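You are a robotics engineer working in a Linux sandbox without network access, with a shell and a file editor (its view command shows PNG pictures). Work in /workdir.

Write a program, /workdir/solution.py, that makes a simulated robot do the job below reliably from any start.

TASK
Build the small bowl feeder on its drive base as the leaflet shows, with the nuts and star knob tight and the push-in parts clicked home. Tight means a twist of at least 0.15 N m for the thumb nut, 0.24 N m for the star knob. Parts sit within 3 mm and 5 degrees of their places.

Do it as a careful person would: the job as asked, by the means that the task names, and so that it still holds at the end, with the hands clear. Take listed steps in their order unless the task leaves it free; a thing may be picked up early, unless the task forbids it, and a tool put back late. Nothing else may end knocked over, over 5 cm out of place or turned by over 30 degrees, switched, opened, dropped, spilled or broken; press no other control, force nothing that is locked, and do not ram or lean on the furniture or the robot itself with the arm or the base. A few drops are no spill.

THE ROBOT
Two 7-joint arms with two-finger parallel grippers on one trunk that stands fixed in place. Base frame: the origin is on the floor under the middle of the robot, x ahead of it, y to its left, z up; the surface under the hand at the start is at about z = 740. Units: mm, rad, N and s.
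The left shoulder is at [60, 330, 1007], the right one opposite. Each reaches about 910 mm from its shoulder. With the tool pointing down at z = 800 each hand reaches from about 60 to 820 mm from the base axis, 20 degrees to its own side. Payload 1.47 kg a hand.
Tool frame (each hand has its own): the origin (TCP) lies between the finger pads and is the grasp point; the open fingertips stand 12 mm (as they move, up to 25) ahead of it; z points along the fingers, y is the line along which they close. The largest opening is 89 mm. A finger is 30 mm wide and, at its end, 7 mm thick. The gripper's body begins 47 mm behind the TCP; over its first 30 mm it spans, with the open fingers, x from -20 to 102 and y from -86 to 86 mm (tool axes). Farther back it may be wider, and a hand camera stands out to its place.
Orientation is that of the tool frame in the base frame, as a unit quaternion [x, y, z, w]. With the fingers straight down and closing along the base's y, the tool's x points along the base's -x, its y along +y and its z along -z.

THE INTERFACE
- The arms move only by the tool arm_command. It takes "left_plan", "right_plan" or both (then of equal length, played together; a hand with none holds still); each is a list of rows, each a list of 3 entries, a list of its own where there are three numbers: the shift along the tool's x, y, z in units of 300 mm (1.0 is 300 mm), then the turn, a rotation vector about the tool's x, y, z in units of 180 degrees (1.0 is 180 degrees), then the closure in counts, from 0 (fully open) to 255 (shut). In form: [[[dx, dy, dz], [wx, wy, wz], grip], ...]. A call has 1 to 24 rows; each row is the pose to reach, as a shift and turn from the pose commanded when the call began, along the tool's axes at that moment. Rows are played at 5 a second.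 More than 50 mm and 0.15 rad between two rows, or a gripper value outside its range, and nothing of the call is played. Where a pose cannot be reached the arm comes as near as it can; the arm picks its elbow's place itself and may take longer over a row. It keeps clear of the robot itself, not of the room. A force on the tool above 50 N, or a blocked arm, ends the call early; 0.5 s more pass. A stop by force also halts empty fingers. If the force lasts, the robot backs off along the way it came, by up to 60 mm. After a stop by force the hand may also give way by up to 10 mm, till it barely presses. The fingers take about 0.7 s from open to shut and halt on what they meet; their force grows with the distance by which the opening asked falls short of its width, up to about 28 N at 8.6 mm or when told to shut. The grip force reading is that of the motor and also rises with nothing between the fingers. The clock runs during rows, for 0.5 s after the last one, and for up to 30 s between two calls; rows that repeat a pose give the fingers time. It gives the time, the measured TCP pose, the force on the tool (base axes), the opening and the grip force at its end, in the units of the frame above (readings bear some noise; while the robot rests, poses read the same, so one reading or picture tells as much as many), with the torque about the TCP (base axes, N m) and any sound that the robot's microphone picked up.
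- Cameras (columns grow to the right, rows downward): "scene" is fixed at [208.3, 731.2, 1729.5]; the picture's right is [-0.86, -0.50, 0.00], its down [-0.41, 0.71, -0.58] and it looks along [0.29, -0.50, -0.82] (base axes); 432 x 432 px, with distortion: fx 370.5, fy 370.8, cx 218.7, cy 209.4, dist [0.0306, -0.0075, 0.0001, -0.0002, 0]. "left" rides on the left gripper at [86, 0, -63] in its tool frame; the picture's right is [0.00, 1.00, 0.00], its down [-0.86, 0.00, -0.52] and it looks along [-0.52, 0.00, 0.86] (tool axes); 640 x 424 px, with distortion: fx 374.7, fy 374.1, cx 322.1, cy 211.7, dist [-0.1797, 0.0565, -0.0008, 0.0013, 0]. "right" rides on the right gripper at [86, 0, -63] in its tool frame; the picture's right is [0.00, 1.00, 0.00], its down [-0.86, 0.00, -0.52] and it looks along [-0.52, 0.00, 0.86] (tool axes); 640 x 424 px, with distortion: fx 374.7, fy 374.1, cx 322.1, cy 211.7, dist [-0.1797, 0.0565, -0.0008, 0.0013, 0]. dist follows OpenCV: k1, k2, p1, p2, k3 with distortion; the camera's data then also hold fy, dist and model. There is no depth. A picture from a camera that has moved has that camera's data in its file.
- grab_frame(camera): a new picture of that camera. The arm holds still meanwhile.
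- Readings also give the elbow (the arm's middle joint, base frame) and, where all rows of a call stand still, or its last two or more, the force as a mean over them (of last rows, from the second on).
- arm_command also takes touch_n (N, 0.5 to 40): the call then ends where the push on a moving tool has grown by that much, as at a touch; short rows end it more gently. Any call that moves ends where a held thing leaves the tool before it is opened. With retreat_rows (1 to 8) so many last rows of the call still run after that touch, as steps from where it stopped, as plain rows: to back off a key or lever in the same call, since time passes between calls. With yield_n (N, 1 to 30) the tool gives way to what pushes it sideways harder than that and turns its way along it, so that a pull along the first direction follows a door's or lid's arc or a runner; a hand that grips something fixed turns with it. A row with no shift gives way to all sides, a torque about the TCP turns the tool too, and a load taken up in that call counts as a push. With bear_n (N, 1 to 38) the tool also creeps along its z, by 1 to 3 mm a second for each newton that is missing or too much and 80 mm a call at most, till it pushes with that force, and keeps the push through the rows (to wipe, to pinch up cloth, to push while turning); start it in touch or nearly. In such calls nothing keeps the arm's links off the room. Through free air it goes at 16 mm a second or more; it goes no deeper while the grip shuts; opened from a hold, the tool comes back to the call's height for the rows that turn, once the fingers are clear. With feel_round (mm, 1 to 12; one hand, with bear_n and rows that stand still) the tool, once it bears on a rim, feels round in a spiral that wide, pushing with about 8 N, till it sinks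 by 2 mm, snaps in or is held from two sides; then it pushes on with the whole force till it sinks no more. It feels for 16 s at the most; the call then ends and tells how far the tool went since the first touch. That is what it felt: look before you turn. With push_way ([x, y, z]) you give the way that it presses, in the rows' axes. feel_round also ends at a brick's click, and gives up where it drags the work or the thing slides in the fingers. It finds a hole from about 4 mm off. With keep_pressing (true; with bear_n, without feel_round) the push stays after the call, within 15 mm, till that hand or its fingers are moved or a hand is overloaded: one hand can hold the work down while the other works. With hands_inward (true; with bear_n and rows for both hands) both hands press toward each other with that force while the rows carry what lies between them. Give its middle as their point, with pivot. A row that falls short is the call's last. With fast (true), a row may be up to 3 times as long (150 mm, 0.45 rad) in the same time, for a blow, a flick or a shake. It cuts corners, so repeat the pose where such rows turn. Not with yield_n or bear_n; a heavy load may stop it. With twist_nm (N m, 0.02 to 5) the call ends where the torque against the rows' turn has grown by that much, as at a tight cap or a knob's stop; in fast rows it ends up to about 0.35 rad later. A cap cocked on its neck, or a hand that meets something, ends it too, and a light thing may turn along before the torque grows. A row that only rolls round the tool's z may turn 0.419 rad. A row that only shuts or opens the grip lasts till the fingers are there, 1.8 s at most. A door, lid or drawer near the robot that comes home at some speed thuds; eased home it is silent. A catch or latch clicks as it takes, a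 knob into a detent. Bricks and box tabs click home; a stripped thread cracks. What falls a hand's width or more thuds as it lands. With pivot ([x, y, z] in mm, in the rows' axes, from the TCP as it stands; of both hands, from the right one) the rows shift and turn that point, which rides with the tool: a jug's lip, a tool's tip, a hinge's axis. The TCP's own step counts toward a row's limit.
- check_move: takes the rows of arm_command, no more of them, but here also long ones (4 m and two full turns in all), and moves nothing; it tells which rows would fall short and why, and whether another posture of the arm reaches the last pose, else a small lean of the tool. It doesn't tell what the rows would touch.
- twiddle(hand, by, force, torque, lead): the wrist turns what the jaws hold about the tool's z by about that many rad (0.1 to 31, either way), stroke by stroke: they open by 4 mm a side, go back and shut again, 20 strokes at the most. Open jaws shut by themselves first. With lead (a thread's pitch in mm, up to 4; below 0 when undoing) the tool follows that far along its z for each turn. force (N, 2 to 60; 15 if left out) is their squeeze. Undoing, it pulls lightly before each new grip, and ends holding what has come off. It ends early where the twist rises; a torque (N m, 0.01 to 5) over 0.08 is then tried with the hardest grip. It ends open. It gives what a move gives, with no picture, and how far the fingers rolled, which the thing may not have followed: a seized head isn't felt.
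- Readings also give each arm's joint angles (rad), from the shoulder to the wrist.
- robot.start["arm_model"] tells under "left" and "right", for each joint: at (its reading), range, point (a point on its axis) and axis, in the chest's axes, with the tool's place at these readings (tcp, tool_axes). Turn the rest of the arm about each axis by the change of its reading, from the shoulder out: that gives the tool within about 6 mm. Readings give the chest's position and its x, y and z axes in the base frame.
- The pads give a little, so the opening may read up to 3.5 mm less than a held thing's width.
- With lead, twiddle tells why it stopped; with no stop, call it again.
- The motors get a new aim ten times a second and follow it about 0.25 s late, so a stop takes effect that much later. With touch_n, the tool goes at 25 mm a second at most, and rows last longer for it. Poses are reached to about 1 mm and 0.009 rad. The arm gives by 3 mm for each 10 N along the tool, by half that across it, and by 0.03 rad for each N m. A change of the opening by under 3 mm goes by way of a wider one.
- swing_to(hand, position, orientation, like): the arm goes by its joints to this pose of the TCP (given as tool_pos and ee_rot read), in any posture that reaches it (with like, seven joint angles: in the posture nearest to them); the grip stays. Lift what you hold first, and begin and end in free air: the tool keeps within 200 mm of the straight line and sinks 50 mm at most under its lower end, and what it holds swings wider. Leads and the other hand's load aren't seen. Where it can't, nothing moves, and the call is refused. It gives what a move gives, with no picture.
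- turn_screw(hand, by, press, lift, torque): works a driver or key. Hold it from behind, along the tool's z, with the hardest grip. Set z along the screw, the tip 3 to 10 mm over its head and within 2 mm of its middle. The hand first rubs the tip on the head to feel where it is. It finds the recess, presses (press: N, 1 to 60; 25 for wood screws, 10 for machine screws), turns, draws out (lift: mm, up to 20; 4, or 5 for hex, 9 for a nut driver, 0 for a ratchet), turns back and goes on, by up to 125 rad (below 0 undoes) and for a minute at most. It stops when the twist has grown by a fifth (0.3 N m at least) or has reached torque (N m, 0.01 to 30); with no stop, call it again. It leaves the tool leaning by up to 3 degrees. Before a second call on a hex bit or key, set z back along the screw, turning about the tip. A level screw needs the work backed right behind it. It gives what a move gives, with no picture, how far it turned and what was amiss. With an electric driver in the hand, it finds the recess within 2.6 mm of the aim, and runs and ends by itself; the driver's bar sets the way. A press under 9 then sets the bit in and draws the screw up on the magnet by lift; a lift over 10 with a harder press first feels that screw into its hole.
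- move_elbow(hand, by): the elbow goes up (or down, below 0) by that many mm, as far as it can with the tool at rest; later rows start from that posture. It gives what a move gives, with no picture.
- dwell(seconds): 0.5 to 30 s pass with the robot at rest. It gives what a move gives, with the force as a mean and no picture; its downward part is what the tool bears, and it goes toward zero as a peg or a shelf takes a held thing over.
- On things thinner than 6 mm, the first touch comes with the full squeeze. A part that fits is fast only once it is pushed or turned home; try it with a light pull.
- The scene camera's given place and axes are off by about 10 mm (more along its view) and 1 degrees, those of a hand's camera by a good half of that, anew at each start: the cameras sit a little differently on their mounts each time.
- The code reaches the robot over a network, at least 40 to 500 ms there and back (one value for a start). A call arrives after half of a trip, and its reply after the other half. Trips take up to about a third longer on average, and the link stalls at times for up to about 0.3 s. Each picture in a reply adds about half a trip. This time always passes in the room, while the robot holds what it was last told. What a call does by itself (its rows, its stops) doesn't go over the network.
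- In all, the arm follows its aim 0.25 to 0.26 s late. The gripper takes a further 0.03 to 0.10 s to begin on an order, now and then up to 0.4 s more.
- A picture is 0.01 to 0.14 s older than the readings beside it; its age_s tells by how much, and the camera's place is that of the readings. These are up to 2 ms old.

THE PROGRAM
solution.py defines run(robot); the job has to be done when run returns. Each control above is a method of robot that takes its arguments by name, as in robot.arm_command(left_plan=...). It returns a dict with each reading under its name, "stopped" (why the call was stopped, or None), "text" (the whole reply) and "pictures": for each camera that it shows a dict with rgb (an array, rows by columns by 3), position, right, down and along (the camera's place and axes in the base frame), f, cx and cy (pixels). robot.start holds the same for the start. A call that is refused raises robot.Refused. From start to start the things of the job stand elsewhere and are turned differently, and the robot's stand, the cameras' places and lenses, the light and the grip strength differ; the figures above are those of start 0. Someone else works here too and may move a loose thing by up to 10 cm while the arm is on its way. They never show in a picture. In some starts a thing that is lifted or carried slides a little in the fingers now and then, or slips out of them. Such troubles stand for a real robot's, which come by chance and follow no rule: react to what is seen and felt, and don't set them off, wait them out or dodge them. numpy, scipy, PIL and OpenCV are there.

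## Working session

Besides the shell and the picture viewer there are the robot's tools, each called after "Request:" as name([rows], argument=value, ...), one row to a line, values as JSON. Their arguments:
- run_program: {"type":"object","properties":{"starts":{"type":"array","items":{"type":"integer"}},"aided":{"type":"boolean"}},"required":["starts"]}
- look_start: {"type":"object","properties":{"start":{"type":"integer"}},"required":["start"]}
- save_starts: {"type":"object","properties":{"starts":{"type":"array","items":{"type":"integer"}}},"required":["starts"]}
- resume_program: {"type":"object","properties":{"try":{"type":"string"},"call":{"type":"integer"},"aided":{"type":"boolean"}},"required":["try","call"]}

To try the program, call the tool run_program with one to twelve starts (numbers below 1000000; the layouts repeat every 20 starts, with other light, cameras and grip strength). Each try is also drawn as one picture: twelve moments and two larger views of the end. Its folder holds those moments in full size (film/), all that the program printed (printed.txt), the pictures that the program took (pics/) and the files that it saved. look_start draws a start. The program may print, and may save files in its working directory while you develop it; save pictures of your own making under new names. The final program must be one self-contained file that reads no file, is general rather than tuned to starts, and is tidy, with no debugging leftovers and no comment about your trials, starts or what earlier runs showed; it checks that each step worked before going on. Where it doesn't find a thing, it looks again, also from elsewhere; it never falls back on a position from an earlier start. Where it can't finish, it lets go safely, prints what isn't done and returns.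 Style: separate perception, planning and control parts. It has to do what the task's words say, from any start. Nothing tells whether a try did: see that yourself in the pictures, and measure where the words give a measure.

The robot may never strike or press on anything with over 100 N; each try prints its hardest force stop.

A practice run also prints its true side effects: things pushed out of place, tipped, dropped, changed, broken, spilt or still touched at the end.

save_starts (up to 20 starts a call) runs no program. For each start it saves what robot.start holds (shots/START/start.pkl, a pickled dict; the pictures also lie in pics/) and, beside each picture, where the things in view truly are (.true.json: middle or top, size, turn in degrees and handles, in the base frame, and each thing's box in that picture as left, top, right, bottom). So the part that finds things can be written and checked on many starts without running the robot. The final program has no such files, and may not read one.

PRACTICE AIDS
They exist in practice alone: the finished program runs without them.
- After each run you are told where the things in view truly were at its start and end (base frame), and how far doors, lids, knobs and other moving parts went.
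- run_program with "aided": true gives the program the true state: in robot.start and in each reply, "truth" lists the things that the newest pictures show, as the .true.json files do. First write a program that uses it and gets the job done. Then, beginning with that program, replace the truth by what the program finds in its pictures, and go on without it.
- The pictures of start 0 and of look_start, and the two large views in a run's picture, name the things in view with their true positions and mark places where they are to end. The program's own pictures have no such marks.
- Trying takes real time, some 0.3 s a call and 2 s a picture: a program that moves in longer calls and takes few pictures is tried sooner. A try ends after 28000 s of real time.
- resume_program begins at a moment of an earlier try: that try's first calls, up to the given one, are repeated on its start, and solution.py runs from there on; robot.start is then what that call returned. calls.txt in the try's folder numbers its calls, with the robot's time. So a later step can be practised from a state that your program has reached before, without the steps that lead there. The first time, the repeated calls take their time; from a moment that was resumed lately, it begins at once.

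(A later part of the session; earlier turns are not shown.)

```bash
cd /workdir && cat src/35_edges* src/40_search*
```

```text
def hidden(points, eye, thing):
    """Which of the points a thing hides from the eye."""
    sight, middle = unit(points - eye), thing.middle - eye
    near = np.linalg.norm(np.cross(sight, middle), axis=1) < thing.shape.extent + 1
    result = np.zeros(len(points), bool)
    if near.any():
        into = inverse(thing.pose)
        points, eye = place(into, points[near]), place(into, eye)
        result[near] = np.any([solid.hides(points, eye) for solid in thing.shape.solids], 0)
    return result


def edge_points(thing, view, others):
    """Points a few pixels apart on the visible edges of a thing, and the edges' directions."""
    edges = thing.shape.edges
    sight = place(inverse(thing.pose), view.eye) - edges[:, :3]
    edges = edges[(edges[:, 6:9] * sight).sum(1) * (edges[:, 9:] * sight).sum(1) <= 0]
    starts, ends = place(thing.pose, edges[:, :3]), place(thing.pose, edges[:, 3:6])
    lengths = np.linalg.norm(view.project(starts) - view.project(ends), axis=1)
    counts = np.clip(np.round(lengths / 3), 1, 60).astype(int)
    which = np.repeat(np.arange(len(edges)), counts)
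    part = (np.arange(len(which)) + 0.5 - (np.cumsum(counts) - counts)[which]) / counts[which]
    points = starts[which] + part[:, None] * (ends - starts)[which]
    keep = view.inside(view.project(points), 6)
    for cover in [thing, view.fingers, *others]:
        keep[keep] = ~hidden(points[keep], view.eye, cover)
    return points[keep], unit(ends - starts)[which[keep]], np.minimum(lengths / counts / 3, 1)[which[keep]]


def contrast_across(view, pixels, across, steps):
    """The picture's contrast across each expected edge, at so many pixels from it."""
    lines, along = pixels[:, None] + steps[:, None] * across[:, None], across[:, ::-1] * [1, -1]
    change = sum(side * cv2.remap(view.rgb, (lines + (0.5 * side * across + k * along)[:, None]).astype(np.float32),
                                  None, cv2.INTER_CUBIC, borderMode=cv2.BORDER_REPLICATE)
                 for side in (-1, 1) for k in (-1, 0, 1))
    return np.linalg.norm(change, axis=2) / 3


def common_shift(view, pixels, across, lengths, reach):
    """The shift in the picture that puts most of the expected edges on real ones."""
    contrast = contrast_across(view, pixels, across, np.arange(-3 * reach, 3 * reach + 1) / 2)
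    shifts = np.mgrid[-reach:reach + 1, -reach:reach + 1].reshape(2, -1).T
    hits = np.take_along_axis(contrast / (contrast + 25), np.round(2 * across @ shifts.T + 3 * reach).astype(int), 1)
    return shifts[(lengths @ hits * (1 - 0.05 * (shifts ** 2).sum(1) / reach ** 2)).argmax()]


def seek_edges(view, pixels, across, doubt):
    """How far off the picture's edges lie, across the expected ones, and how clear they are."""
    steps = np.arange(-1, 1.001, 1 / 12) * (max(2.0, 2.2 * doubt) + 0.5)
    contrast = contrast_across(view, pixels, across, steps)
    before, peak, after = contrast[:, :-2], contrast[:, 1:-1], contrast[:, 2:]
    merit = ((peak >= before) & (peak > after)) * peak / (peak + 30) * np.exp(-0.5 * (steps[1:-1] / doubt) ** 2)
    best = np.arange(len(pixels)), merit.argmax(1)
    fine = np.clip(0.5 * (before - after)[best] / np.minimum((before - 2 * peak + after)[best], -1e-6), -1, 1)
    clarity = np.where(merit[best] > 0, peak[best] ** 2 / (peak[best] ** 2 + 15.0 ** 2), 0)
    return steps[1:-1][best[1]] + fine * (steps[1] - steps[0]), clarity


@dataclass
class EdgeMatch:
    """A thing's edges as measured in one picture."""
    view: View
    points: np.ndarray
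    slopes: np.ndarray      # pixels across the edge for each mm that its point moves
    misses: np.ndarray
    clarity: np.ndarray
    lengths: np.ndarray     # the share of edge that each point stands for

    def influence(self, frame):
        """How the edges shift with a shift along, and a turn about, the axes of a frame."""
        return np.c_[self.slopes @ frame[:3, :3], np.cross(self.points - frame[:3, 3], self.slopes) @ frame[:3, :3]]


def match_edges(thing, views, others, doubt):
    """With a doubt of over 3 pixels, the edges are first sought all together."""
    matches = []
    for view in views:
        points, directions, lengths = edge_points(thing, view, others)
        if len(points) >= 8:
            pixels = view.project(points)
            across = unit(view.project(points + 0.1 * directions) - pixels)[:, ::-1] * [-1, 1]
            slopes = ((view.project(points + 0.1 * np.eye(3)[:, None]) - pixels) * across).sum(2).T / 0.1
            shift = common_shift(view, pixels, across, lengths, doubt) if doubt > 3 else np.zeros(2)
            misses, clarity = seek_edges(view, pixels + shift, across, min(doubt, 2.5))
            matches.append(EdgeMatch(view, points, slopes, misses + across @ shift, clarity, lengths))
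    return matches


def robust_step(influence, matches, doubt, leeway, so_far):
    """The change that best explains the edges' misses, held back by each value's leeway."""
    misses = np.concatenate([match.misses for match in matches])
    trust = np.concatenate([match.clarity * match.lengths for match in matches])
    stiffness, step = 1 / np.maximum(leeway, 1e-6) ** 2, np.zeros(len(leeway))
    for tolerance in np.geomspace(2 * doubt, 0.8 * min(doubt, 2.5), 6):
        weighted = influence.T * trust / (1 + ((misses - influence @ step) / tolerance) ** 2) ** 2
        step = np.linalg.solve(weighted @ influence + np.diag(stiffness), weighted @ misses - stiffness * so_far)
    return step


ON_TABLE = np.array([20, 20, 0, 0, 0, 0.3])
FREE = np.array([5, 5, 5, 0.2, 0.2, 0.2])
MOUNT_LEEWAY = np.array([4, 4, 7, 0.012, 0.012, 0.012])


def refine(thing, views, others, leeway=ON_TABLE, pivot=None, doubts=(5, 2, 1.5, 1, 1)):
    """Moves a thing till its edges lie on those of the pictures.

    The leeway tells how far it may shift along and turn about the pivot's axes, or else its own.
    The score is the share of its visible edges that the pictures show."""
    if pivot is None:
        pivot, leeway = thing.pose @ pose(thing.shape.centre), leeway * [1, 1, 1, 1, 1, thing.shape.fold > 0]
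    thing, so_far = replace(thing, score=0.0, seen=0.0), np.zeros(6)
    for doubt in doubts:
        matches = match_edges(thing, views, others, doubt)
        if not matches:
            return thing
        step = robust_step(np.vstack([match.influence(pivot) for match in matches]), matches, doubt, leeway, so_far)
        so_far += step
        thing.pose = pivot @ pose(step[:3], step[3:]) @ inverse(pivot) @ thing.pose
        pivot = shifted(pivot, pivot[:3, :3] @ step[:3])
    lengths = np.concatenate([match.lengths for match in matches])
    hits = np.concatenate([match.clarity * np.exp(-(match.misses / 1.2) ** 2) for match in matches])
    thing.score, thing.seen = lengths @ hits / lengths.sum(), 3 * lengths.sum()
    return thing


def refine_height(thing, view, others, rises):
    """Fits a thing that can only have moved up or down, trying from several heights; the first is the likeliest."""
    tries = [refine(replace(thing, pose=shifted(thing.pose, rise * UP)), [view], others, 3 * np.eye(6)[2], pose(thing.middle))
             for rise in rises]
    return max(tries, key=lambda fit: fit.score - 0.002 * abs(fit.pose[2, 3] - thing.pose[2, 3] - rises[0]))


def refine_seated(thing, view, others):
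    """Fits a part that rests in its seat, where it has a little play; a tall one may lean there."""
    lean = 0.02 * (thing.shape.height > 80)
    return refine(thing, [view], others, np.array([1, 1, 0, lean, lean, 0.1 * (thing.shape.fold > 0)]), thing.pose)


def refine_held(load, view, sagging):
    """Fits a part in the fingers, which may have slid down, or turned if it is held far from its middle."""
    held = refine_height(replace(load, pose=view.tool @ load.pose), view, [], (0, -5, -11, -18, -26))
    if sagging:
        held = refine(held, [view], [], np.array([2, 1, 3, 0.05, 0.15, 0.05]), view.tool, (12, 8, 5, 3, 2, 1.5, 1, 1))
    return replace(held, pose=inverse(view.tool) @ held.pose)


def calibrate(things, views, others, doubts):
    """Corrects the places of things on the table together with how the cameras sit on their mounts."""
    cameras = list(dict.fromkeys(view.camera for view in views))
    leeway = np.r_[np.tile(MOUNT_LEEWAY, len(cameras)), np.tile(ON_TABLE, len(things))]
    for doubt in doubts:
        matches, rows = [], []
        for k, thing in enumerate(things, len(cameras)):
            for match in match_edges(thing, views, [other for other in things + others if other is not thing], doubt):
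                row = np.zeros((len(match.misses), len(leeway) // 6, 6))
                row[:, cameras.index(match.view.camera)] = -match.influence(match.view.frame)
                row[:, k] = match.influence(thing.pose)
                matches.append(match)
                rows.append(row.reshape(len(row), -1))
        so_far = np.r_[np.ravel([[c.offset[:3, 3], rotation_vector(c.offset)] for c in cameras]), np.zeros(6 * len(things))]
        steps = robust_step(np.vstack(rows), matches, doubt, leeway, so_far).reshape(-1, 2, 3)
        for camera, step in zip(cameras, steps):
            camera.offset = camera.offset @ pose(*step)
        for thing, step in zip(things, steps[len(cameras):]):
            thing.pose = thing.pose @ pose(*step)
def best_views(views, thing, count=4):
    """The pictures that show most of a thing, and from nearest."""
    points = place(thing.pose, thing.shape.corners[::max(1, len(thing.shape.corners) // 24)])

    def merit(view):
        shown = view.inside(view.project(points), 4) & ~hidden(points, view.eye, view.fingers)
        return shown.mean() / np.linalg.norm(view.eye - thing.middle)
    return [view for view in sorted(views, key=merit, reverse=True)[:count] if merit(view) > 0]


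def firmness(colour):
    """How surely a face shows its colour; bare metal mirrors what is round it."""
    return 0.3 if colour in ("metal", "grey") else 0.7


@cache
class Dots:
    """Dots spread over a shape's faces, with the sides from which each can be seen."""
    SIDES = Rotation.from_euler("yz", np.c_[np.arccos(np.linspace(-0.99, 0.99, 120)), 2.4 * np.arange(120)]).apply(UP)

    def __init__(self, shape):
        chance, whole = np.random.default_rng(0), Thing(shape, np.eye(4))
        corners, normals, colours = map(np.array, zip(*(
            ([ring.mean(0), ring[k - 1], ring[k]], normal, colour) for solid in shape.solids
            for ring, normal, colour in solid.faces() if colour in COLOURS for k in range(len(ring)))))
        areas = np.linalg.norm(np.cross(corners[:, 1] - corners[:, 0], corners[:, 2] - corners[:, 0]), axis=1)
        shares = areas / [np.sqrt(areas[colours == colour].sum()) for colour in colours]
        picks = chance.choice(len(areas), 260 + int(1.5 * shape.extent), p=shares / shares.sum())
        points = np.einsum("nk,nkj->nj", chance.dirichlet([1, 1, 1], len(picks)), corners[picks])
        seen = np.array([~hidden(points, shape.centre + 2000 * side, whole) & (normals[picks] @ side > -0.2)
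                         for side in self.SIDES])
        keep = seen.mean(0) > 0.03
        for hole in (hole for solid in shape.solids for hole in solid.holes if solid.closed):
            keep &= (abs(points[:, 2] - hole[0, 2]) > 0.01) | (np.linalg.norm(points - hole.mean(0), axis=1) > np.ptp(hole, axis=0)[:2].min() / 2)
        self.points, self.normals, self.seen = np.float32(points[keep]), np.float32(normals[picks[keep]]), seen[:, keep]
        self.inks = np.array([INKS.index(colour) for colour in colours[picks[keep]]])
        self.firmness = np.float32([firmness(colour) for colour in colours[picks[keep]]])
        self.keyed, self.centre = self.points[self.inks == INKS.index(shape.key)], shape.centre

    def agreement(self, poses, sketches):
        """For each pose, the evidence that its visible dots gather, and how much of them is seen."""
        gathered, shown = np.zeros((2, len(poses)))
        for sketch in sketches:
            frames = np.float32(sketch.into @ poses)
            turns, shifts = frames[:, :3, :3], frames[:, :3, 3]
            away = np.einsum("ni,nij->nj", shifts, turns) + self.centre
            sight = np.float32(-unit(away))
            cells, visible = sketch.cells(self.points @ turns.transpose(0, 2, 1) + shifts[:, None])
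            weights = (sight @ self.normals.T).clip(0) * (self.seen[(sight @ self.SIDES.T).argmax(1)] & visible)
            sharpness = min(1.0, 350 / np.linalg.norm(away, axis=1).mean()) ** 2 * 4 / len(self.points)
            gathered += sharpness * (weights * sketch.evidence(cells, self.inks, self.firmness)).sum(1)
            shown += sharpness * weights.sum(1)
        return gathered, shown


def fit_colours(shape, spot, sketches, standing):
    """The best few poses round a spot by their colours: upright on the table, or else any way round."""
    dots, chance = Dots(shape), np.random.default_rng(0)
    may_shift, may_turn = ([1, 1, 0], [0, 0, shape.fold > 0]) if standing else ([1, 1, 1], [1, 1, 1])

    def posed(turns, middles):
        return poses_of(turns.as_matrix(), middles - turns.apply(shape.centre))

    def merit(turns, middles):
        poses = posed(turns, middles)
        sunk = TABLE_Z - poses[:, 2, 3] - (poses[:, 2, :3] @ dots.points.T).min(1)
        return dots.agreement(poses, sketches)[0] - 0.05 * (sunk - 1).clip(0)

    count = 500 if standing else 3000
    turns = Rotation.from_rotvec(chance.uniform(-PI, PI, (count, 3)) * may_turn) if standing else Rotation.from_quat(chance.normal(size=(count, 4)))
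    middles = spot + chance.normal(0, 3, (count, 3)) - turns.apply(chance.choice(dots.keyed, count) - shape.centre)
    middles[:, 2] = TABLE_Z + shape.centre[2] if standing else middles[:, 2]
    merits = merit(turns, middles)
    for boldness, kept in zip(np.geomspace(1, 0.12, 12), np.geomspace(count / 30, count / 120 + 4, 12).astype(int)):
        parents = np.repeat(np.argsort(-merits)[:kept], 16)
        steps = boldness * chance.normal(size=(2, len(parents), 3)) * (np.arange(len(parents)) % 16 > 0)[:, None]
        turns = Rotation.from_rotvec(0.25 * steps[0] * may_turn) * turns[parents]
        middles = middles[parents] + (2 + 0.08 * shape.extent) * steps[1] * may_shift
        merits = merit(turns, middles)
        best = merits.reshape(kept, 16).argmax(1) + 16 * np.arange(kept)
        turns, middles, merits = turns[best], middles[best], merits[best]
    found = []
    for k in np.argsort(-merits):
        thing = Thing(shape, posed(turns, middles)[k])
        if merits[k] > 0.7 * merits.max() > 0 and all(thing.deviation(other.pose)[1] > 0.45 for other in found):
            found.append(thing)
    return found[:4]


def grid(area, cell):
    return np.dstack(np.meshgrid(*(np.arange(low, high, cell) for low, high in area.T), [0.0])[:3])


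def patches(shape, sketches, area, levels):
    """Places where the pictures agree that a shape's key colour lies, the likeliest first."""
    cell, size = 3.0, min(np.ptp(Dots(shape).keyed, axis=0)[:2].min(), 120.0)
    points, votes = grid(area, cell), []
    for level in levels:
        gathered, shown = np.zeros((2, *points.shape[:2]), np.float32)
        for sketch in sketches:
            cells, visible = sketch.cells(place(sketch.into, points + level * UP))
            gathered += visible * sketch.evidence(cells, INKS.index(shape.key), 0.2)
            shown += visible
        gathered, shown = (cv2.GaussianBlur(sums, (0, 0), max(2.4, size / 4) / cell) for sums in (gathered, shown))
        votes.append(gathered / (shown + 1))
    best, span = np.max(votes, 0), 2 * int(0.7 * shape.radius / cell) + 3
    peaks = (best == cv2.dilate(best, np.ones((span, span)))) & (best > 0.01)
    return (points[peaks] + np.array(levels)[np.argmax(votes, 0)[peaks], None] * UP)[np.argsort(-best[peaks])]


def overlap(a, b):
    """Whether two things would take up the same room."""
    small, large = sorted((a, b), key=lambda thing: thing.shape.extent)
    points = place(inverse(large.pose) @ small.pose, 0.7 * small.shape.skin[::3] + 0.3 * small.shape.centre)
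    return np.any([(points @ solid.normals.T < solid.offsets).all(1) for solid in large.shape.solids], 0).mean() > 0.15


class Search:
    """Finds things in a set of pictures; the others that are known hide them and explain colours away."""
    SURE = 0.55

    def __init__(self, views, table, known):
        self.views, self.table, self.known = views, table, list(known)
        self.sketches = {view: Sketch(view, table, known) for view in views}

    def identify(self, shape, spot, standing):
        """The likeliest pose of a shape at a spot, known to stand on the table or not. Its score covers colours and edges."""
        views = best_views(self.views, Thing(shape, pose(spot - shape.centre)), 5)
        sketches, fits = [self.sketches[view] for view in views], []

        def polish(guesses, leeway, doubts=(2.5, 2, 1.5, 1, 1)):
            for guess in guesses:
                thing = refine(guess, views, self.known, leeway, doubts=doubts)
                gathered, shown = Dots(shape).agreement(thing.pose[None], sketches)
                fits.append((replace(thing, score=0.65 * thing.score + 0.35 * gathered[0] / (shown[0] + 0.25)), thing.score))

        def best():
            usual = np.mean([thing.seen for thing, _ in fits] or 1) + 1
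            return max(fits, default=[Thing(shape, pose(spot), 0.0)], key=lambda fit:
                       fit[0].score + 0.04 * fit[0].standing + 0.65 * (fit[1] - 0.3) * (fit[0].seen / usual - 1))[0]
        for leeway in [ON_TABLE] if standing else [ON_TABLE, FREE]:
            guesses = fit_colours(shape, spot, sketches, leeway is ON_TABLE)
            polish(guesses, leeway)
            if 0.1 < best().score < 0.65:
                polish(guesses, leeway, (10, 6, 4, 2, 1.5, 1, 1))
        if not standing:
            middle = best().pose @ pose(shape.centre)
            polish([Thing(shape, middle @ pose(turn=PI * axis) @ pose(-shape.centre)) for axis in np.eye(3)], FREE, (5, 3, 2, 1.5, 1, 1))
        return best()

    def candidates(self, shape, count, area, standing):
        heights = Dots(shape).keyed[:, 2]
        levels = [min(40.0, (heights.mean() + heights.max()) / 2)] if standing else np.arange(6, 215, 8)
        found = []
        for spot in patches(shape, self.sketches.values(), area, TABLE_Z + np.array(levels))[:count + 4]:
            sure = [thing for thing in found if thing.score > self.SURE]
            if len(sure) <= count and all(np.linalg.norm(thing.middle - spot) > shape.extent for thing in sure):
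                found.append(self.identify(shape, spot, standing))
        return found

    def find(self, wanted, area, standing=True, enough=0.33):
        """Up to the wanted number of each shape within an area. Where two claim a place, the better fit wins."""
        found, lacking = [], dict(wanted)
        candidates = [thing for shape, count in wanted.items() for thing in self.candidates(shape, count, area, standing)]
        for thing in sorted(candidates, key=lambda thing: -thing.score):
            if lacking[thing.shape] and thing.score > enough and not any(overlap(thing, other) for other in self.known + found):
                lacking[thing.shape] -= 1
                found.append(thing)
        for thing, sketch in itertools.product(found, self.sketches.values()):
            sketch.draw(thing)
        self.known += found
        return found


def find_bench(views):
    """The area of the table and the leaflet on it, from where any picture shows bare table."""
    cell, room = 4.0, np.array([[100.0, -800.0], [1060.0, 800.0]])
    points = grid(room, cell) + TABLE_Z * UP
    votes, shown = np.zeros((2, *points.shape[:2]))
    for sketch in (Sketch(view, room, []) for view in views):
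        cells, visible = sketch.cells(place(sketch.into, points))
        votes, shown = votes + visible * sketch.fits[0].take(cells) / 255, shown + visible
    bare = cv2.morphologyEx(np.uint8(votes > 0.25 * shown + 0.1), cv2.MORPH_OPEN, None)
    count, _, boxes, _ = cv2.connectedComponentsWithStats(bare)
    if count < 2:
        return None, None
    left, top, width, height, _ = boxes[1 + boxes[1:, 4].argmax()]
    table = room[0] + cell * np.array([[left, top], [left + width, top + height]])
    leaflet, around = Thing(LEAFLET, np.eye(4), 0.0), grid(cell * np.array([[-64, -64], [65, 65]]), cell)
    for yaw in np.radians(np.arange(-90, 90, 2)):
        x, y, _ = np.moveaxis(place(upright(yaw=-yaw), around), 2, 0)
        inside = (abs(x) < 97) & (abs(y) < 210)
        front, sides = (abs(x + 105) < 8) & (abs(y) < 210), (abs(x + 37) < 60) & (abs(abs(y) - 218) < 8)
        weights = np.float32(front / front.sum() / 2 + sides / sides.sum() / 2 - 2 * inside / inside.sum())
        _, score, _, (column, row) = cv2.minMaxLoc(cv2.filter2D(np.float32(bare), -1, weights, borderType=cv2.BORDER_CONSTANT))
        if score > leaflet.score:
            leaflet = Thing(LEAFLET, upright(*points[row, column], yaw), score)
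    return table, leaflet if leaflet.score > 0.5 else None
```

```bash
cd /workdir && cat src/50_kinematics* src/55_clearance* src/60_grasps*
```

```text
# ======================================================================================
# Planning
# ======================================================================================

def pointing_down(position, yaw, lean=0.0):
    """The tool pointing down. At yaw 0 its camera looks ahead; lean tips the fingers that way."""
    return upright(*position, yaw) @ pose(turn=(0, PI - lean, 0))


def tool_yaw(tools):
    return np.arctan2(-tools[..., 0, 1], tools[..., 1, 1])


def backed_off(tools, by):
    """Poses of the tool drawn back along its fingers."""
    return tools @ pose((0, 0, -by))


class Arm:
    """The kinematics of one arm, in the posture with the elbow up. Most methods take a stack of poses."""
    REST = np.array([0.0, 0.0, 0.0, 1.8, 0.0, 1.34, 0.0])
    MOVING = [0, 1, 3, 4, 5, 6]
    STRAIGHTEST = 0.62      # the elbow's angle, a little short of full stretch
    CROSSING = 225.0        # how far it may work on the side of the other arm, which waits there

    def __init__(self, model, chest):
        self.at = np.array(model["at"])
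        self.limits = np.array(model["range"])
        self.points = place(chest, model["point"])
        self.axes = np.array(model["axis"]) @ chest[:3, :3].T
        self.tool = np.eye(4)
        self.tool[:3] = np.c_[np.transpose(model["tool_axes"]), model["tcp"]]
        self.tool = chest @ self.tool
        self.shoulder = self.points[1]
        self.sense, self.side = np.sign(self.axes[0, 2]), np.sign(self.shoulder[1])
        self.waiting = pointing_down([330, 430 * self.side, 1100], 0.75 * PI * self.side)

    def forward(self, joints):
        """The tool's poses, and a point on each joint's axis with that axis."""
        turns, shifts, points, axes = np.tile(np.eye(3), (len(joints), 1, 1)), np.zeros((len(joints), 3)), [], []
        for point, axis, angles in zip(self.points, self.axes, (joints - self.at).T[..., None, None]):
            points.append(turns @ point + shifts)
            axes.append(turns @ axis)
            cross = np.cross(np.eye(3), axis)
            turns = turns @ (np.eye(3) + np.sin(angles) * cross + (1 - np.cos(angles)) * (cross @ cross))
            shifts = points[-1] - turns @ point
        return poses_of(turns, shifts) @ self.tool, np.stack(points, 1), np.stack(axes, 1)

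    def polar(self, tools):
        """Bearing and distance from the shoulder, and the wrist's roll (0 with the camera outward)."""
        dx, dy = (tools[..., :2, 3] - self.shoulder[:2]).T
        bearing = np.arctan2(dy, dx)
        return bearing, np.hypot(dx, dy), wrap(tool_yaw(tools) - bearing - PI)

    def solve(self, tools):
        """The joint angles for poses of the tool, and which of those poses the arm can take."""
        bearing, _, roll = self.polar(tools)
        joints = np.tile(self.REST, (len(tools), 1))
        joints[:, 0], joints[:, 6] = self.sense * bearing, -self.sense * roll
        for _ in range(22):
            now, points, axes = self.forward(joints)
            turn = Rotation.from_matrix(tools[:, :3, :3] @ now[:, :3, :3].mT).as_rotvec()
            error = np.c_[(tools[:, :3, 3] - now[:, :3, 3]) / 300, turn]
            if np.abs(error).max() < 1e-3:
                break
            slope = np.dstack([np.cross(axes, now[:, None, :3, 3] - points) / 300, axes])[:, self.MOVING]
            step = np.linalg.solve(slope @ slope.mT + 1e-3 * np.eye(6), slope @ error[..., None])[..., 0]
            joints[:, self.MOVING] += step * 0.5 / np.abs(step).max(1, keepdims=True).clip(0.5)
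            joints[:, 3] = joints[:, 3].clip(self.STRAIGHTEST)
        margin = np.minimum(joints - self.limits[:, 0], self.limits[:, 1] - joints)
        ends = np.stack([tools[:, :3, 3], points[:, 5], points[:, 6]], 1)
        clear = ((ends[..., 1] * self.side > -self.CROSSING) & (ends[..., 0] > 130)
                 & (np.linalg.norm(ends[..., :2] - self.shoulder[:2], axis=2) > 150)).all(1)
        return joints, (np.abs(error).max(1) < 2e-3) & (margin.min(1) > 0.05) & (margin[:, 6] > 0.25) & (joints[:, 5] > 0.3) & clear

    @staticmethod
    def strain(joints):
        """How awkward postures are: near full stretch, or with the wrist near the end of its travel."""
        return 5 * (0.85 - joints[:, 3]).clip(0) + 3 * (np.abs(joints[:, 6]) - 2.2).clip(0) + 0.3 * np.abs(joints[:, 4])
LEAST_GAPS = np.array([0.8, 1.5, 3, 4, 4, 5, 5, 8, 5, 6, 5])       # round each of the hand's boxes


def crowding(gaps):
    """The cost of the gaps round the hand's boxes; infinite where one is too small."""
    return np.where((gaps >= LEAST_GAPS).all(-1), 1.5 * (1 - gaps / (2.5 * LEAST_GAPS + 3)).clip(0).sum(-1), np.inf)


@cache
def hand_points(opening, spacing=np.inf):
    """For each of the hand's boxes its corners, or a lattice of points through it, in the tool's frame."""
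    lattices = [np.array(list(itertools.product(*(np.linspace(low, high, int((high - low) / spacing) + 2)
                                                  for low, high in box.reshape(3, 2))))) for box in gripper_boxes(opening)]
    return [np.vstack([points, points * [1, -1, 1]]) for points in lattices]


def table_gaps(tools, width):
    """How high each of the hand's boxes stays above the table, from open to shut on a width."""
    corners = np.hstack([hand_points(width), hand_points(width + SPARE_OPENING)])
    return np.einsum("nj,bkj->nbk", tools[:, 2, :3], corners).min(2) + tools[:, 2, 3:] - TABLE_Z


def box_gaps(points, opening):
    """How near points in the tool's frame come to each of the hand's boxes."""
    boxes, points = gripper_boxes(opening), np.c_[points[:, 0], np.abs(points[:, 1]), points[:, 2]]
    gaps = np.full(len(boxes), 25.0)
    points = points[((points > boxes[:, ::2].min(0) - 25) & (points < boxes[:, 1::2].max(0) + 8)).all(1)]
    if len(points):
        outside = np.maximum(boxes[:, None, ::2] - points, points - boxes[:, None, 1::2]).clip(0)
        gaps = np.minimum(gaps, np.sqrt((outside ** 2).sum(2).min(1)))
    return gaps


class Obstacles:
    """The surfaces that a hand has to keep off, as points and as a map of heights."""
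    CELL, CORNER, CELLS = 4.0, np.array([0.0, -900.0]), np.array([300, 450])
    LINK_RADIUS = 55

    def __init__(self, things):
        self.points = np.vstack([place(thing.pose, thing.shape.skin) for thing in things] + [np.zeros((1, 3))])
        heights = np.full(self.CELLS, TABLE_Z, np.float32)
        np.maximum.at(heights, self.cells(self.points), self.points[:, 2])
        self.maps = {0: heights}

    def cells(self, points):
        return tuple(np.moveaxis(((points[..., :2] - self.CORNER) / self.CELL).clip(0, self.CELLS - 1).astype(int), -1, 0))

    def height(self, points, within):
        """The height of the tallest thing within a distance of each point."""
        if within not in self.maps:
            size = 2 * round(within / self.CELL) + 1
            self.maps[within] = cv2.dilate(self.maps[0], cv2.getStructuringElement(cv2.MORPH_ELLIPSE, (size, size)))
        return self.maps[within][self.cells(points)]

    def gaps(self, tool, opening):
        points = self.points[self.points[:, 2] > tool[2, 3] - 90]
        return box_gaps(place(inverse(tool), points), opening)

    def spare_links(self, arm, joints):
        """For each posture, whether the forearm and the wrist keep clear."""
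        points = arm.forward(joints)[1]
        spine = np.vstack([np.linspace(points[:, 3], points[:, 5], 9), np.linspace(points[:, 5], points[:, 6], 4)])
        return (spine[..., 2] - self.height(spine, self.LINK_RADIUS)).min(0) > self.LINK_RADIUS


def straight(start, goal, step, turn_step=0.12):
    """Poses along the direct way, the goal included."""
    turn = rotation_vector(inverse(start) @ goal)
    count = max(1, int(np.ceil(max(distance(start, goal) / step, np.linalg.norm(turn) / turn_step))))
    return [shifted(start @ pose(turn=turn * k / count), (goal[:3, 3] - start[:3, 3]) * k / count)
            for k in range(1, count + 1)]


def paced(way, step):
    """A way as poses that are at most a step, and a row's turn, apart."""
    dense = [way[0]] + [tool for start, goal in itertools.pairwise(way) for tool in straight(start, goal, 4, 0.02)]
    rows = dense[:1]
    for tool, following in itertools.pairwise(dense):
        if distance(rows[-1], following) > step or np.linalg.norm(rotation_vector(inverse(rows[-1]) @ following)) > 0.13:
            rows.append(tool)
    return rows[1:] + dense[-1:]


def sweep(arm, start, goal, bulge, easing):
    """Poses round the shoulder from one pose to another, swerving aside and leaning less on the way."""
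    ends = np.array([[*arm.polar(tool), *rotation_vector(upright(yaw=-tool_yaw(tool)) @ tool @ pose(turn=(0, -PI, 0))), tool[2, 3]]
                     for tool in (start, goal)])
    chord, change = goal[:3, 3] - start[:3, 3], np.abs(ends[1] - ends[0])
    turning = change[0] + change[2] + change[3:6].sum() + 3 * easing * np.abs(ends[:, 3:6]).max()
    count = int((np.hypot(*chord[:2]) + 2 * abs(bulge)) / 20 + turning / 0.1) + 2
    way, arch = np.linspace(*ends, count), np.sin(np.linspace(0, PI, count))[:, None]
    bearing, reach, roll = way[:, :3].T
    positions = np.c_[arm.shoulder[0] + reach * np.cos(bearing), arm.shoulder[1] + reach * np.sin(bearing), way[:, 6]]
    turns = (Rotation.from_rotvec(np.outer(bearing + roll + PI, UP)) * Rotation.from_rotvec(way[:, 3:6] * (1 - easing * arch))
             * Rotation.from_rotvec([0, PI, 0]))
    return poses_of(turns.as_matrix(), positions + bulge * arch * unit(np.cross(UP, chord)))


def lifted(way, needs):
    """A way raised to the heights that it needs, in one climb and one descent."""
    along = np.r_[0, np.cumsum(np.linalg.norm(np.diff(way[:, :2, 3], axis=0), axis=1))]
    needs = needs.copy()
    needs[[0, -1]] = np.maximum(needs, way[:, 2, 3])[[0, -1]]
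    needs = np.minimum(np.maximum.accumulate(needs), np.maximum.accumulate(needs[::-1])[::-1])
    way = way.copy()
    way[:, 2, 3] = (needs - 1.3 * np.abs(along[:, None] - along)).max(1)
    return way


def plan_route(arm, obstacles, table, start, goal, opening, load=None, headroom=120.0):
    """The way between two poses, without the upright legs at its ends; None if there is none.

    An empty hand keeps some headroom over the table. A load goes low and round things
    where it can, so that it would not fall far."""
    body = np.vstack(hand_points(opening, 22.0))
    if load:
        body, headroom = np.vstack([body, place(load.pose, load.shape.skin[::4]), place(load.pose, load.shape.corners)]), 0
    side, over = (14, 14) if load else (22, 22)
    routes = []
    for easing, bulge in itertools.product((0, 1), (0, 60, -60, 130, -130, 220, -220)):
        if abs(bulge) > 0.7 * distance(start, goal):
            continue
        way = sweep(arm, start, goal, bulge, easing)
        points = body @ way[:, :3, :3].mT + way[:, None, :3, 3]
        floor = np.maximum(obstacles.height(points, side) + over, TABLE_Z + headroom)
        way = lifted(way, way[:, 2, 3] + (floor - points[..., 2]).max(1))
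        track = np.concatenate([[start], way, [goal]]) @ (load.pose if load else np.eye(4))
        track, harm = track[:, :3, 3], 1.0
        if load:
            near_edge = ((track[:, :2] < table[0] + 70) | (track[:, :2] > table[1] - 70)).any(1)
            harm = (1 + (track[:, 2] - TABLE_Z) / 100 + 2 * (obstacles.height(track, side) > TABLE_Z + 5) + 2 * near_edge)[1:]
        routes.append((np.sum(harm * np.linalg.norm(np.diff(track, axis=0), axis=1)) * (1 + easing), way))
    for _, way in sorted(routes, key=lambda route: route[0]):
        joints, possible = arm.solve(way)
        legs = straight(start, way[0], 20)[1:] + straight(goal, way[-1], 20)[1:]
        if (possible[1:].all() and np.abs(np.diff(joints, axis=0)).max() < 0.7 and obstacles.spare_links(arm, joints)[1:].all()
                and all(obstacles.gaps(tool, opening).min() > 0.5 for tool in legs)):
            return way
    return None


def viewpoints(arm, obstacles, target, span, roll):
    """Poses that the arm can take with its camera aimed at a point, from about a span away."""
    bearing = np.arctan2(*(target - arm.shoulder)[1::-1])
    tools = []
    for farther, lean in itertools.product((0, 60, 120), (0, -0.25, 0.2, -0.5, 0.45, -0.8)):
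        tool = pointing_down((0, 0, 0), bearing + PI + roll, lean)
        tools.append(shifted(tool, target - place(tool @ MOUNT, (0, 0, span + farther))))
    tools = np.array(tools)
    points = np.vstack(hand_points(FULL_OPENING, 22.0)) @ tools[:, :3, :3].mT + tools[:, None, :3, 3]
    clear = (points[..., 2] - obstacles.height(points, 22).clip(TABLE_Z + 70)).min(1) > 25
    return tools[arm.solve(tools)[1] & clear]
@dataclass(eq=False)
class Grasp:
    """A way to hold a kind of part: the tool's pose in the part's frame."""
    shape: Shape
    pinch: Pinch
    pose: np.ndarray
    cost: float

    @property
    def opening(self):
        return self.pinch.width + SPARE_OPENING if self.pinch.width else 0.0

    @cached_property
    def possible(self):
        """Whether the hand keeps clear of the part itself."""
        lowest = place(self.pose, hand_points(self.pinch.width)[0])[:, 2].min()
        gaps = box_gaps(place(inverse(self.pose), self.shape.skin), self.opening)
        return lowest >= self.pinch.floor and (gaps >= np.minimum(LEAST_GAPS, 3)).all()

    @cached_property
    def standoff(self):
        """How far back the hand has to be for its fingers to be well clear of the part."""
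        rear = place(inverse(self.pose), self.shape.corners)[:, 2].min()
        return float(np.clip(fingertip(self.opening) - rear + 25, 50, 85))


def symmetries(shape):
    count = shape.fold or 24
    return np.array([upright(yaw=k * 2 * PI / count) for k in range(count)])


@cache
def grasps(shape):
    """All grasps of a shape that differ by more than its symmetry. Off the middle of the pads they cost more."""
    found = []
    for rank, pinch in enumerate(PINCHES[shape]):
        yaws = {"x": [90, 270], "y": [0, 180], "z": [0, 180], "round": range(0, 360, 20)}[pinch.axis]
        yaws = [yaw for yaw in yaws if yaw < 360 / (shape.fold or 24)]
        holds = [(across, depth, abs(across) / 4.5 + 2.5 * (1 - depth / pinch.depth) + 0.3 * rank)
                 for across in (0, 6, -6, 11, -11) for depth in {pinch.depth, max(2.2, pinch.depth / 2), 2.2}]
        for yaw, lean, (across, depth, cost) in itertools.product(np.radians(yaws), np.radians(range(-180, 180, 15)), holds):
            tool = pose(pinch.point, (PI / 2 * (pinch.axis == "z"), 0, 0)) @ pointing_down((0, 0, 0), yaw, lean)
            found.append(Grasp(shape, pinch, tool @ pose((across, 0, depth - fingertip(pinch.width))), cost))
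    return found


def posture_cost(tools, width):
    """The cost of the tool's lean; infinite where it leans too far or would meet the table."""
    lean, sideways = np.arccos(-tools[:, 2, 2].clip(-1, 1)), np.abs(np.arcsin(tools[:, 2, 1].clip(-1, 1)))
    cost = np.where((lean < 1.33) & (sideways < 0.65), 1.5 * lean + 2.5 * lean ** 2 + 2 * sideways, np.inf)
    return np.where((table_gaps(tools, width) >= LEAST_GAPS).all(1), cost, np.inf)


def levelled(part):
    """A part's pose, spun about its own axis till its y axis is level if the part is round."""
    return part.pose @ upright(yaw=np.arctan2(part.pose[2, 1], part.pose[2, 0]) * (part.shape.fold == 0))


def set_downs(grasp):
    """Ways to let a held part go just over the table, as the part's poses over the origin with their costs.

    Upright is best; leaning so little that it rights itself comes next, and lying is last."""
    shape = grasp.shape
    foot = shape.corners[shape.corners[:, 2] < 0.1, :2]
    foot = np.ptp(foot, axis=0).min() / 2
    tools = np.array([grasp.pose] + [pose(turn=(side, 0, 0)) @ pointing_down((0, 0, 0), 0, lean)
                                     for side in (0, 0.6, -0.6) for lean in np.radians(range(-75, 46, 15))])
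    parts = tools @ inverse(grasp.pose)
    sink = TABLE_Z - (parts[:, 2, :3] @ shape.corners.T).min(1) - parts[:, 2, 3]
    parts[:, 2, 3] += sink
    drop = (LEAST_GAPS + 0.7 - table_gaps(parts @ grasp.pose, grasp.pinch.width)).max(1).clip(0)
    parts[:, 2, 3] += drop
    parts[:, :2, 3] = -(parts[:, :3, :3] @ shape.centre)[:, :2]
    tilt = np.arccos(parts[:, 2, 2].clip(-1, 1))
    cost = (np.minimum(14 * (tilt / np.arctan2(foot, shape.centre[2])) ** 2, 18 + 2 * tilt) + 30 * (tilt - 1.75).clip(0)
            + np.where(drop < 14, drop / (1 + foot / 4), np.inf) + posture_cost(parts @ grasp.pose, grasp.pinch.width))
    return parts[np.isfinite(cost)], cost[np.isfinite(cost)]


@dataclass
class Transfer:
    """The carrying of a part: by which arm, how held, and the tool's poses at both ends."""
    arm: Arm
    grasp: Grasp
    pick: np.ndarray
    goal: np.ndarray
    cost: float


def cheapest_first(options, patience=60):
    """Plans in about the order of their cost, from options that give their least cost and a maker of plans."""
    waiting = []
    for least, make in sorted((option for option in options if np.isfinite(option[0])), key=lambda option: option[0]):
        while waiting and waiting[0].cost < least + 1.5:
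            yield waiting.pop(0)
        plans = make()
        if plans is not None:
            waiting, patience = sorted(waiting + plans, key=lambda plan: plan.cost), patience - 1
        if not patience:
            break
    yield from waiting


class Planner:
    """Chooses how a part is to be held and carried, among the other things on the table."""

    def __init__(self, arms, table, others, failures):
        self.arms, self.table, self.obstacles = arms, table, Obstacles(others)
        self.failures = failures        # poses of the tool at which something went wrong

    def stances(self, tools, grasp, arms):
        """For each arm, those of the tool's poses that it can take and leave, with their costs and wrist angles."""
        costs = posture_cost(tools, grasp.pinch.width)
        tools, costs = tools[np.isfinite(costs)], costs[np.isfinite(costs)]
        for failed in self.failures:
            costs += 2 * ((np.linalg.norm(tools[:, :3, 3] - failed[:3, 3], axis=1) < 25)
                          & ((tools[:, :3, :3] * failed[:3, :3]).sum((1, 2)) > 2.8))

        @cache
        def room(k):
            return crowding(np.minimum(*(self.obstacles.gaps(backed_off(tools[k], by), grasp.opening) for by in (0, 35))))
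        found = {arm: [] for arm in self.arms}
        for arm in arms if len(tools) else ():
            joints, possible = arm.solve(np.vstack([tools, backed_off(tools, grasp.standoff)]))
            possible = (possible & self.obstacles.spare_links(arm, joints)).reshape(2, -1).all(0)
            strain = arm.strain(joints).reshape(2, -1).max(0)
            found[arm] = [(tools[k], costs[k] + strain[k] + room(k), joints[k, 6])
                          for k in np.flatnonzero(possible) if np.isfinite(room(k))]
        return found

    def transfers(self, grasp, picks, goals, extra=0.0, holder=None):
        """The best few pairs of poses for picking up and putting down. A holder has picked up already."""
        if not (holder or grasp.possible):
            return None
        starts = {holder.arm: [(holder.tool, 0.0, 0.0)]} if holder else self.stances(picks, grasp, self.arms)
        ends = self.stances(goals, grasp, [arm for arm in starts if starts[arm]])
        plans = [Transfer(arm, grasp, pick, goal, grasp.cost + extra + cost + more + 0.2 * abs(wrist - later))
                 for arm in starts for pick, cost, wrist in starts[arm] for goal, more, later in ends[arm]]
        return sorted(plans, key=lambda plan: plan.cost)[::3][:4]

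    @staticmethod
    def least(places, grasp):
        return posture_cost(places @ grasp.pose, grasp.pinch.width).min()

    def to_seat(self, part, seat):
        """Plans that take a part straight to its seat."""
        turns = symmetries(part.shape)
        picks, seats = levelled(part) @ turns, seat @ turns
        return cheapest_first((grasp.cost + self.least(picks, grasp) + self.least(seats[:1], grasp),
                               partial(self.transfers, grasp, picks @ grasp.pose, seats @ grasp.pose))
                              for grasp in grasps(part.shape) if grasp.pose[2, 2] < -0.2)

    def free_spots(self, part, seat):
        """Open places on the table, handy for an arm that reaches the seat well, with their costs."""
        points = grid(self.table + [[100], [-100]], 20.0).reshape(-1, 3)
        half = part.shape.radius if part.pose[2, 2] > 0.9 and part.shape.height < 100 else part.shape.extent
        cost = np.hypot(*(points - part.middle)[:, :2].T) / 200 + np.hypot(*(points - seat[:3, 3])[:, :2].T) / 500
        for room, dearer in ((25, 99), (45, 2), (70, 1), (110, 0.6)):
            cost += dearer * (self.obstacles.height(points, round(half + room)) > TABLE_Z + 1)
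        cost += np.min([sum((np.abs(np.hypot(*(at - arm.shoulder)[..., :2].T) - 480) - slack).clip(0) / 25
                            for at, slack in ((points, 130), (seat[:3, 3], 220))) for arm in self.arms], 0)
        spots = []
        for k in np.argsort(cost):
            if len(spots) < 6 and cost[k] < 50 and all(np.linalg.norm(points[k] - spot) > 90 for spot, _ in spots):
                spots.append((points[k], cost[k]))
        return spots

    def to_table(self, part, seat, held=None):
        """Plans that stand a part on open table, or bring it nearer to that. Held is a hand with its grasp."""
        picks, spots, options = levelled(part) @ symmetries(part.shape), self.free_spots(part, seat), []
        spins = np.array([upright(yaw=yaw) for yaw in np.arange(12) * PI / 6])

        def plans(grasp, down, cost):
            found = []
            for spot, dearer in spots:
                more = self.transfers(grasp, picks @ grasp.pose, pose(spot) @ spins @ down @ grasp.pose, cost + dearer, held and held[0])
                if more is None or len(found) > 4:
                    return found or None
                found += more
            return found
        for grasp in [held[1]] if held else grasps(part.shape):
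            least = 0.0 if held else self.least(picks, grasp)
            if np.isfinite(least):
                downs, costs = set_downs(grasp)
                for k in np.argsort(costs)[:8 if held else 2]:
                    rest = costs[k] - self.least(downs[k][None], grasp)
                    options.append((grasp.cost + least + costs[k], partial(plans, grasp, downs[k], rest)))
        return cheapest_first(options)
```

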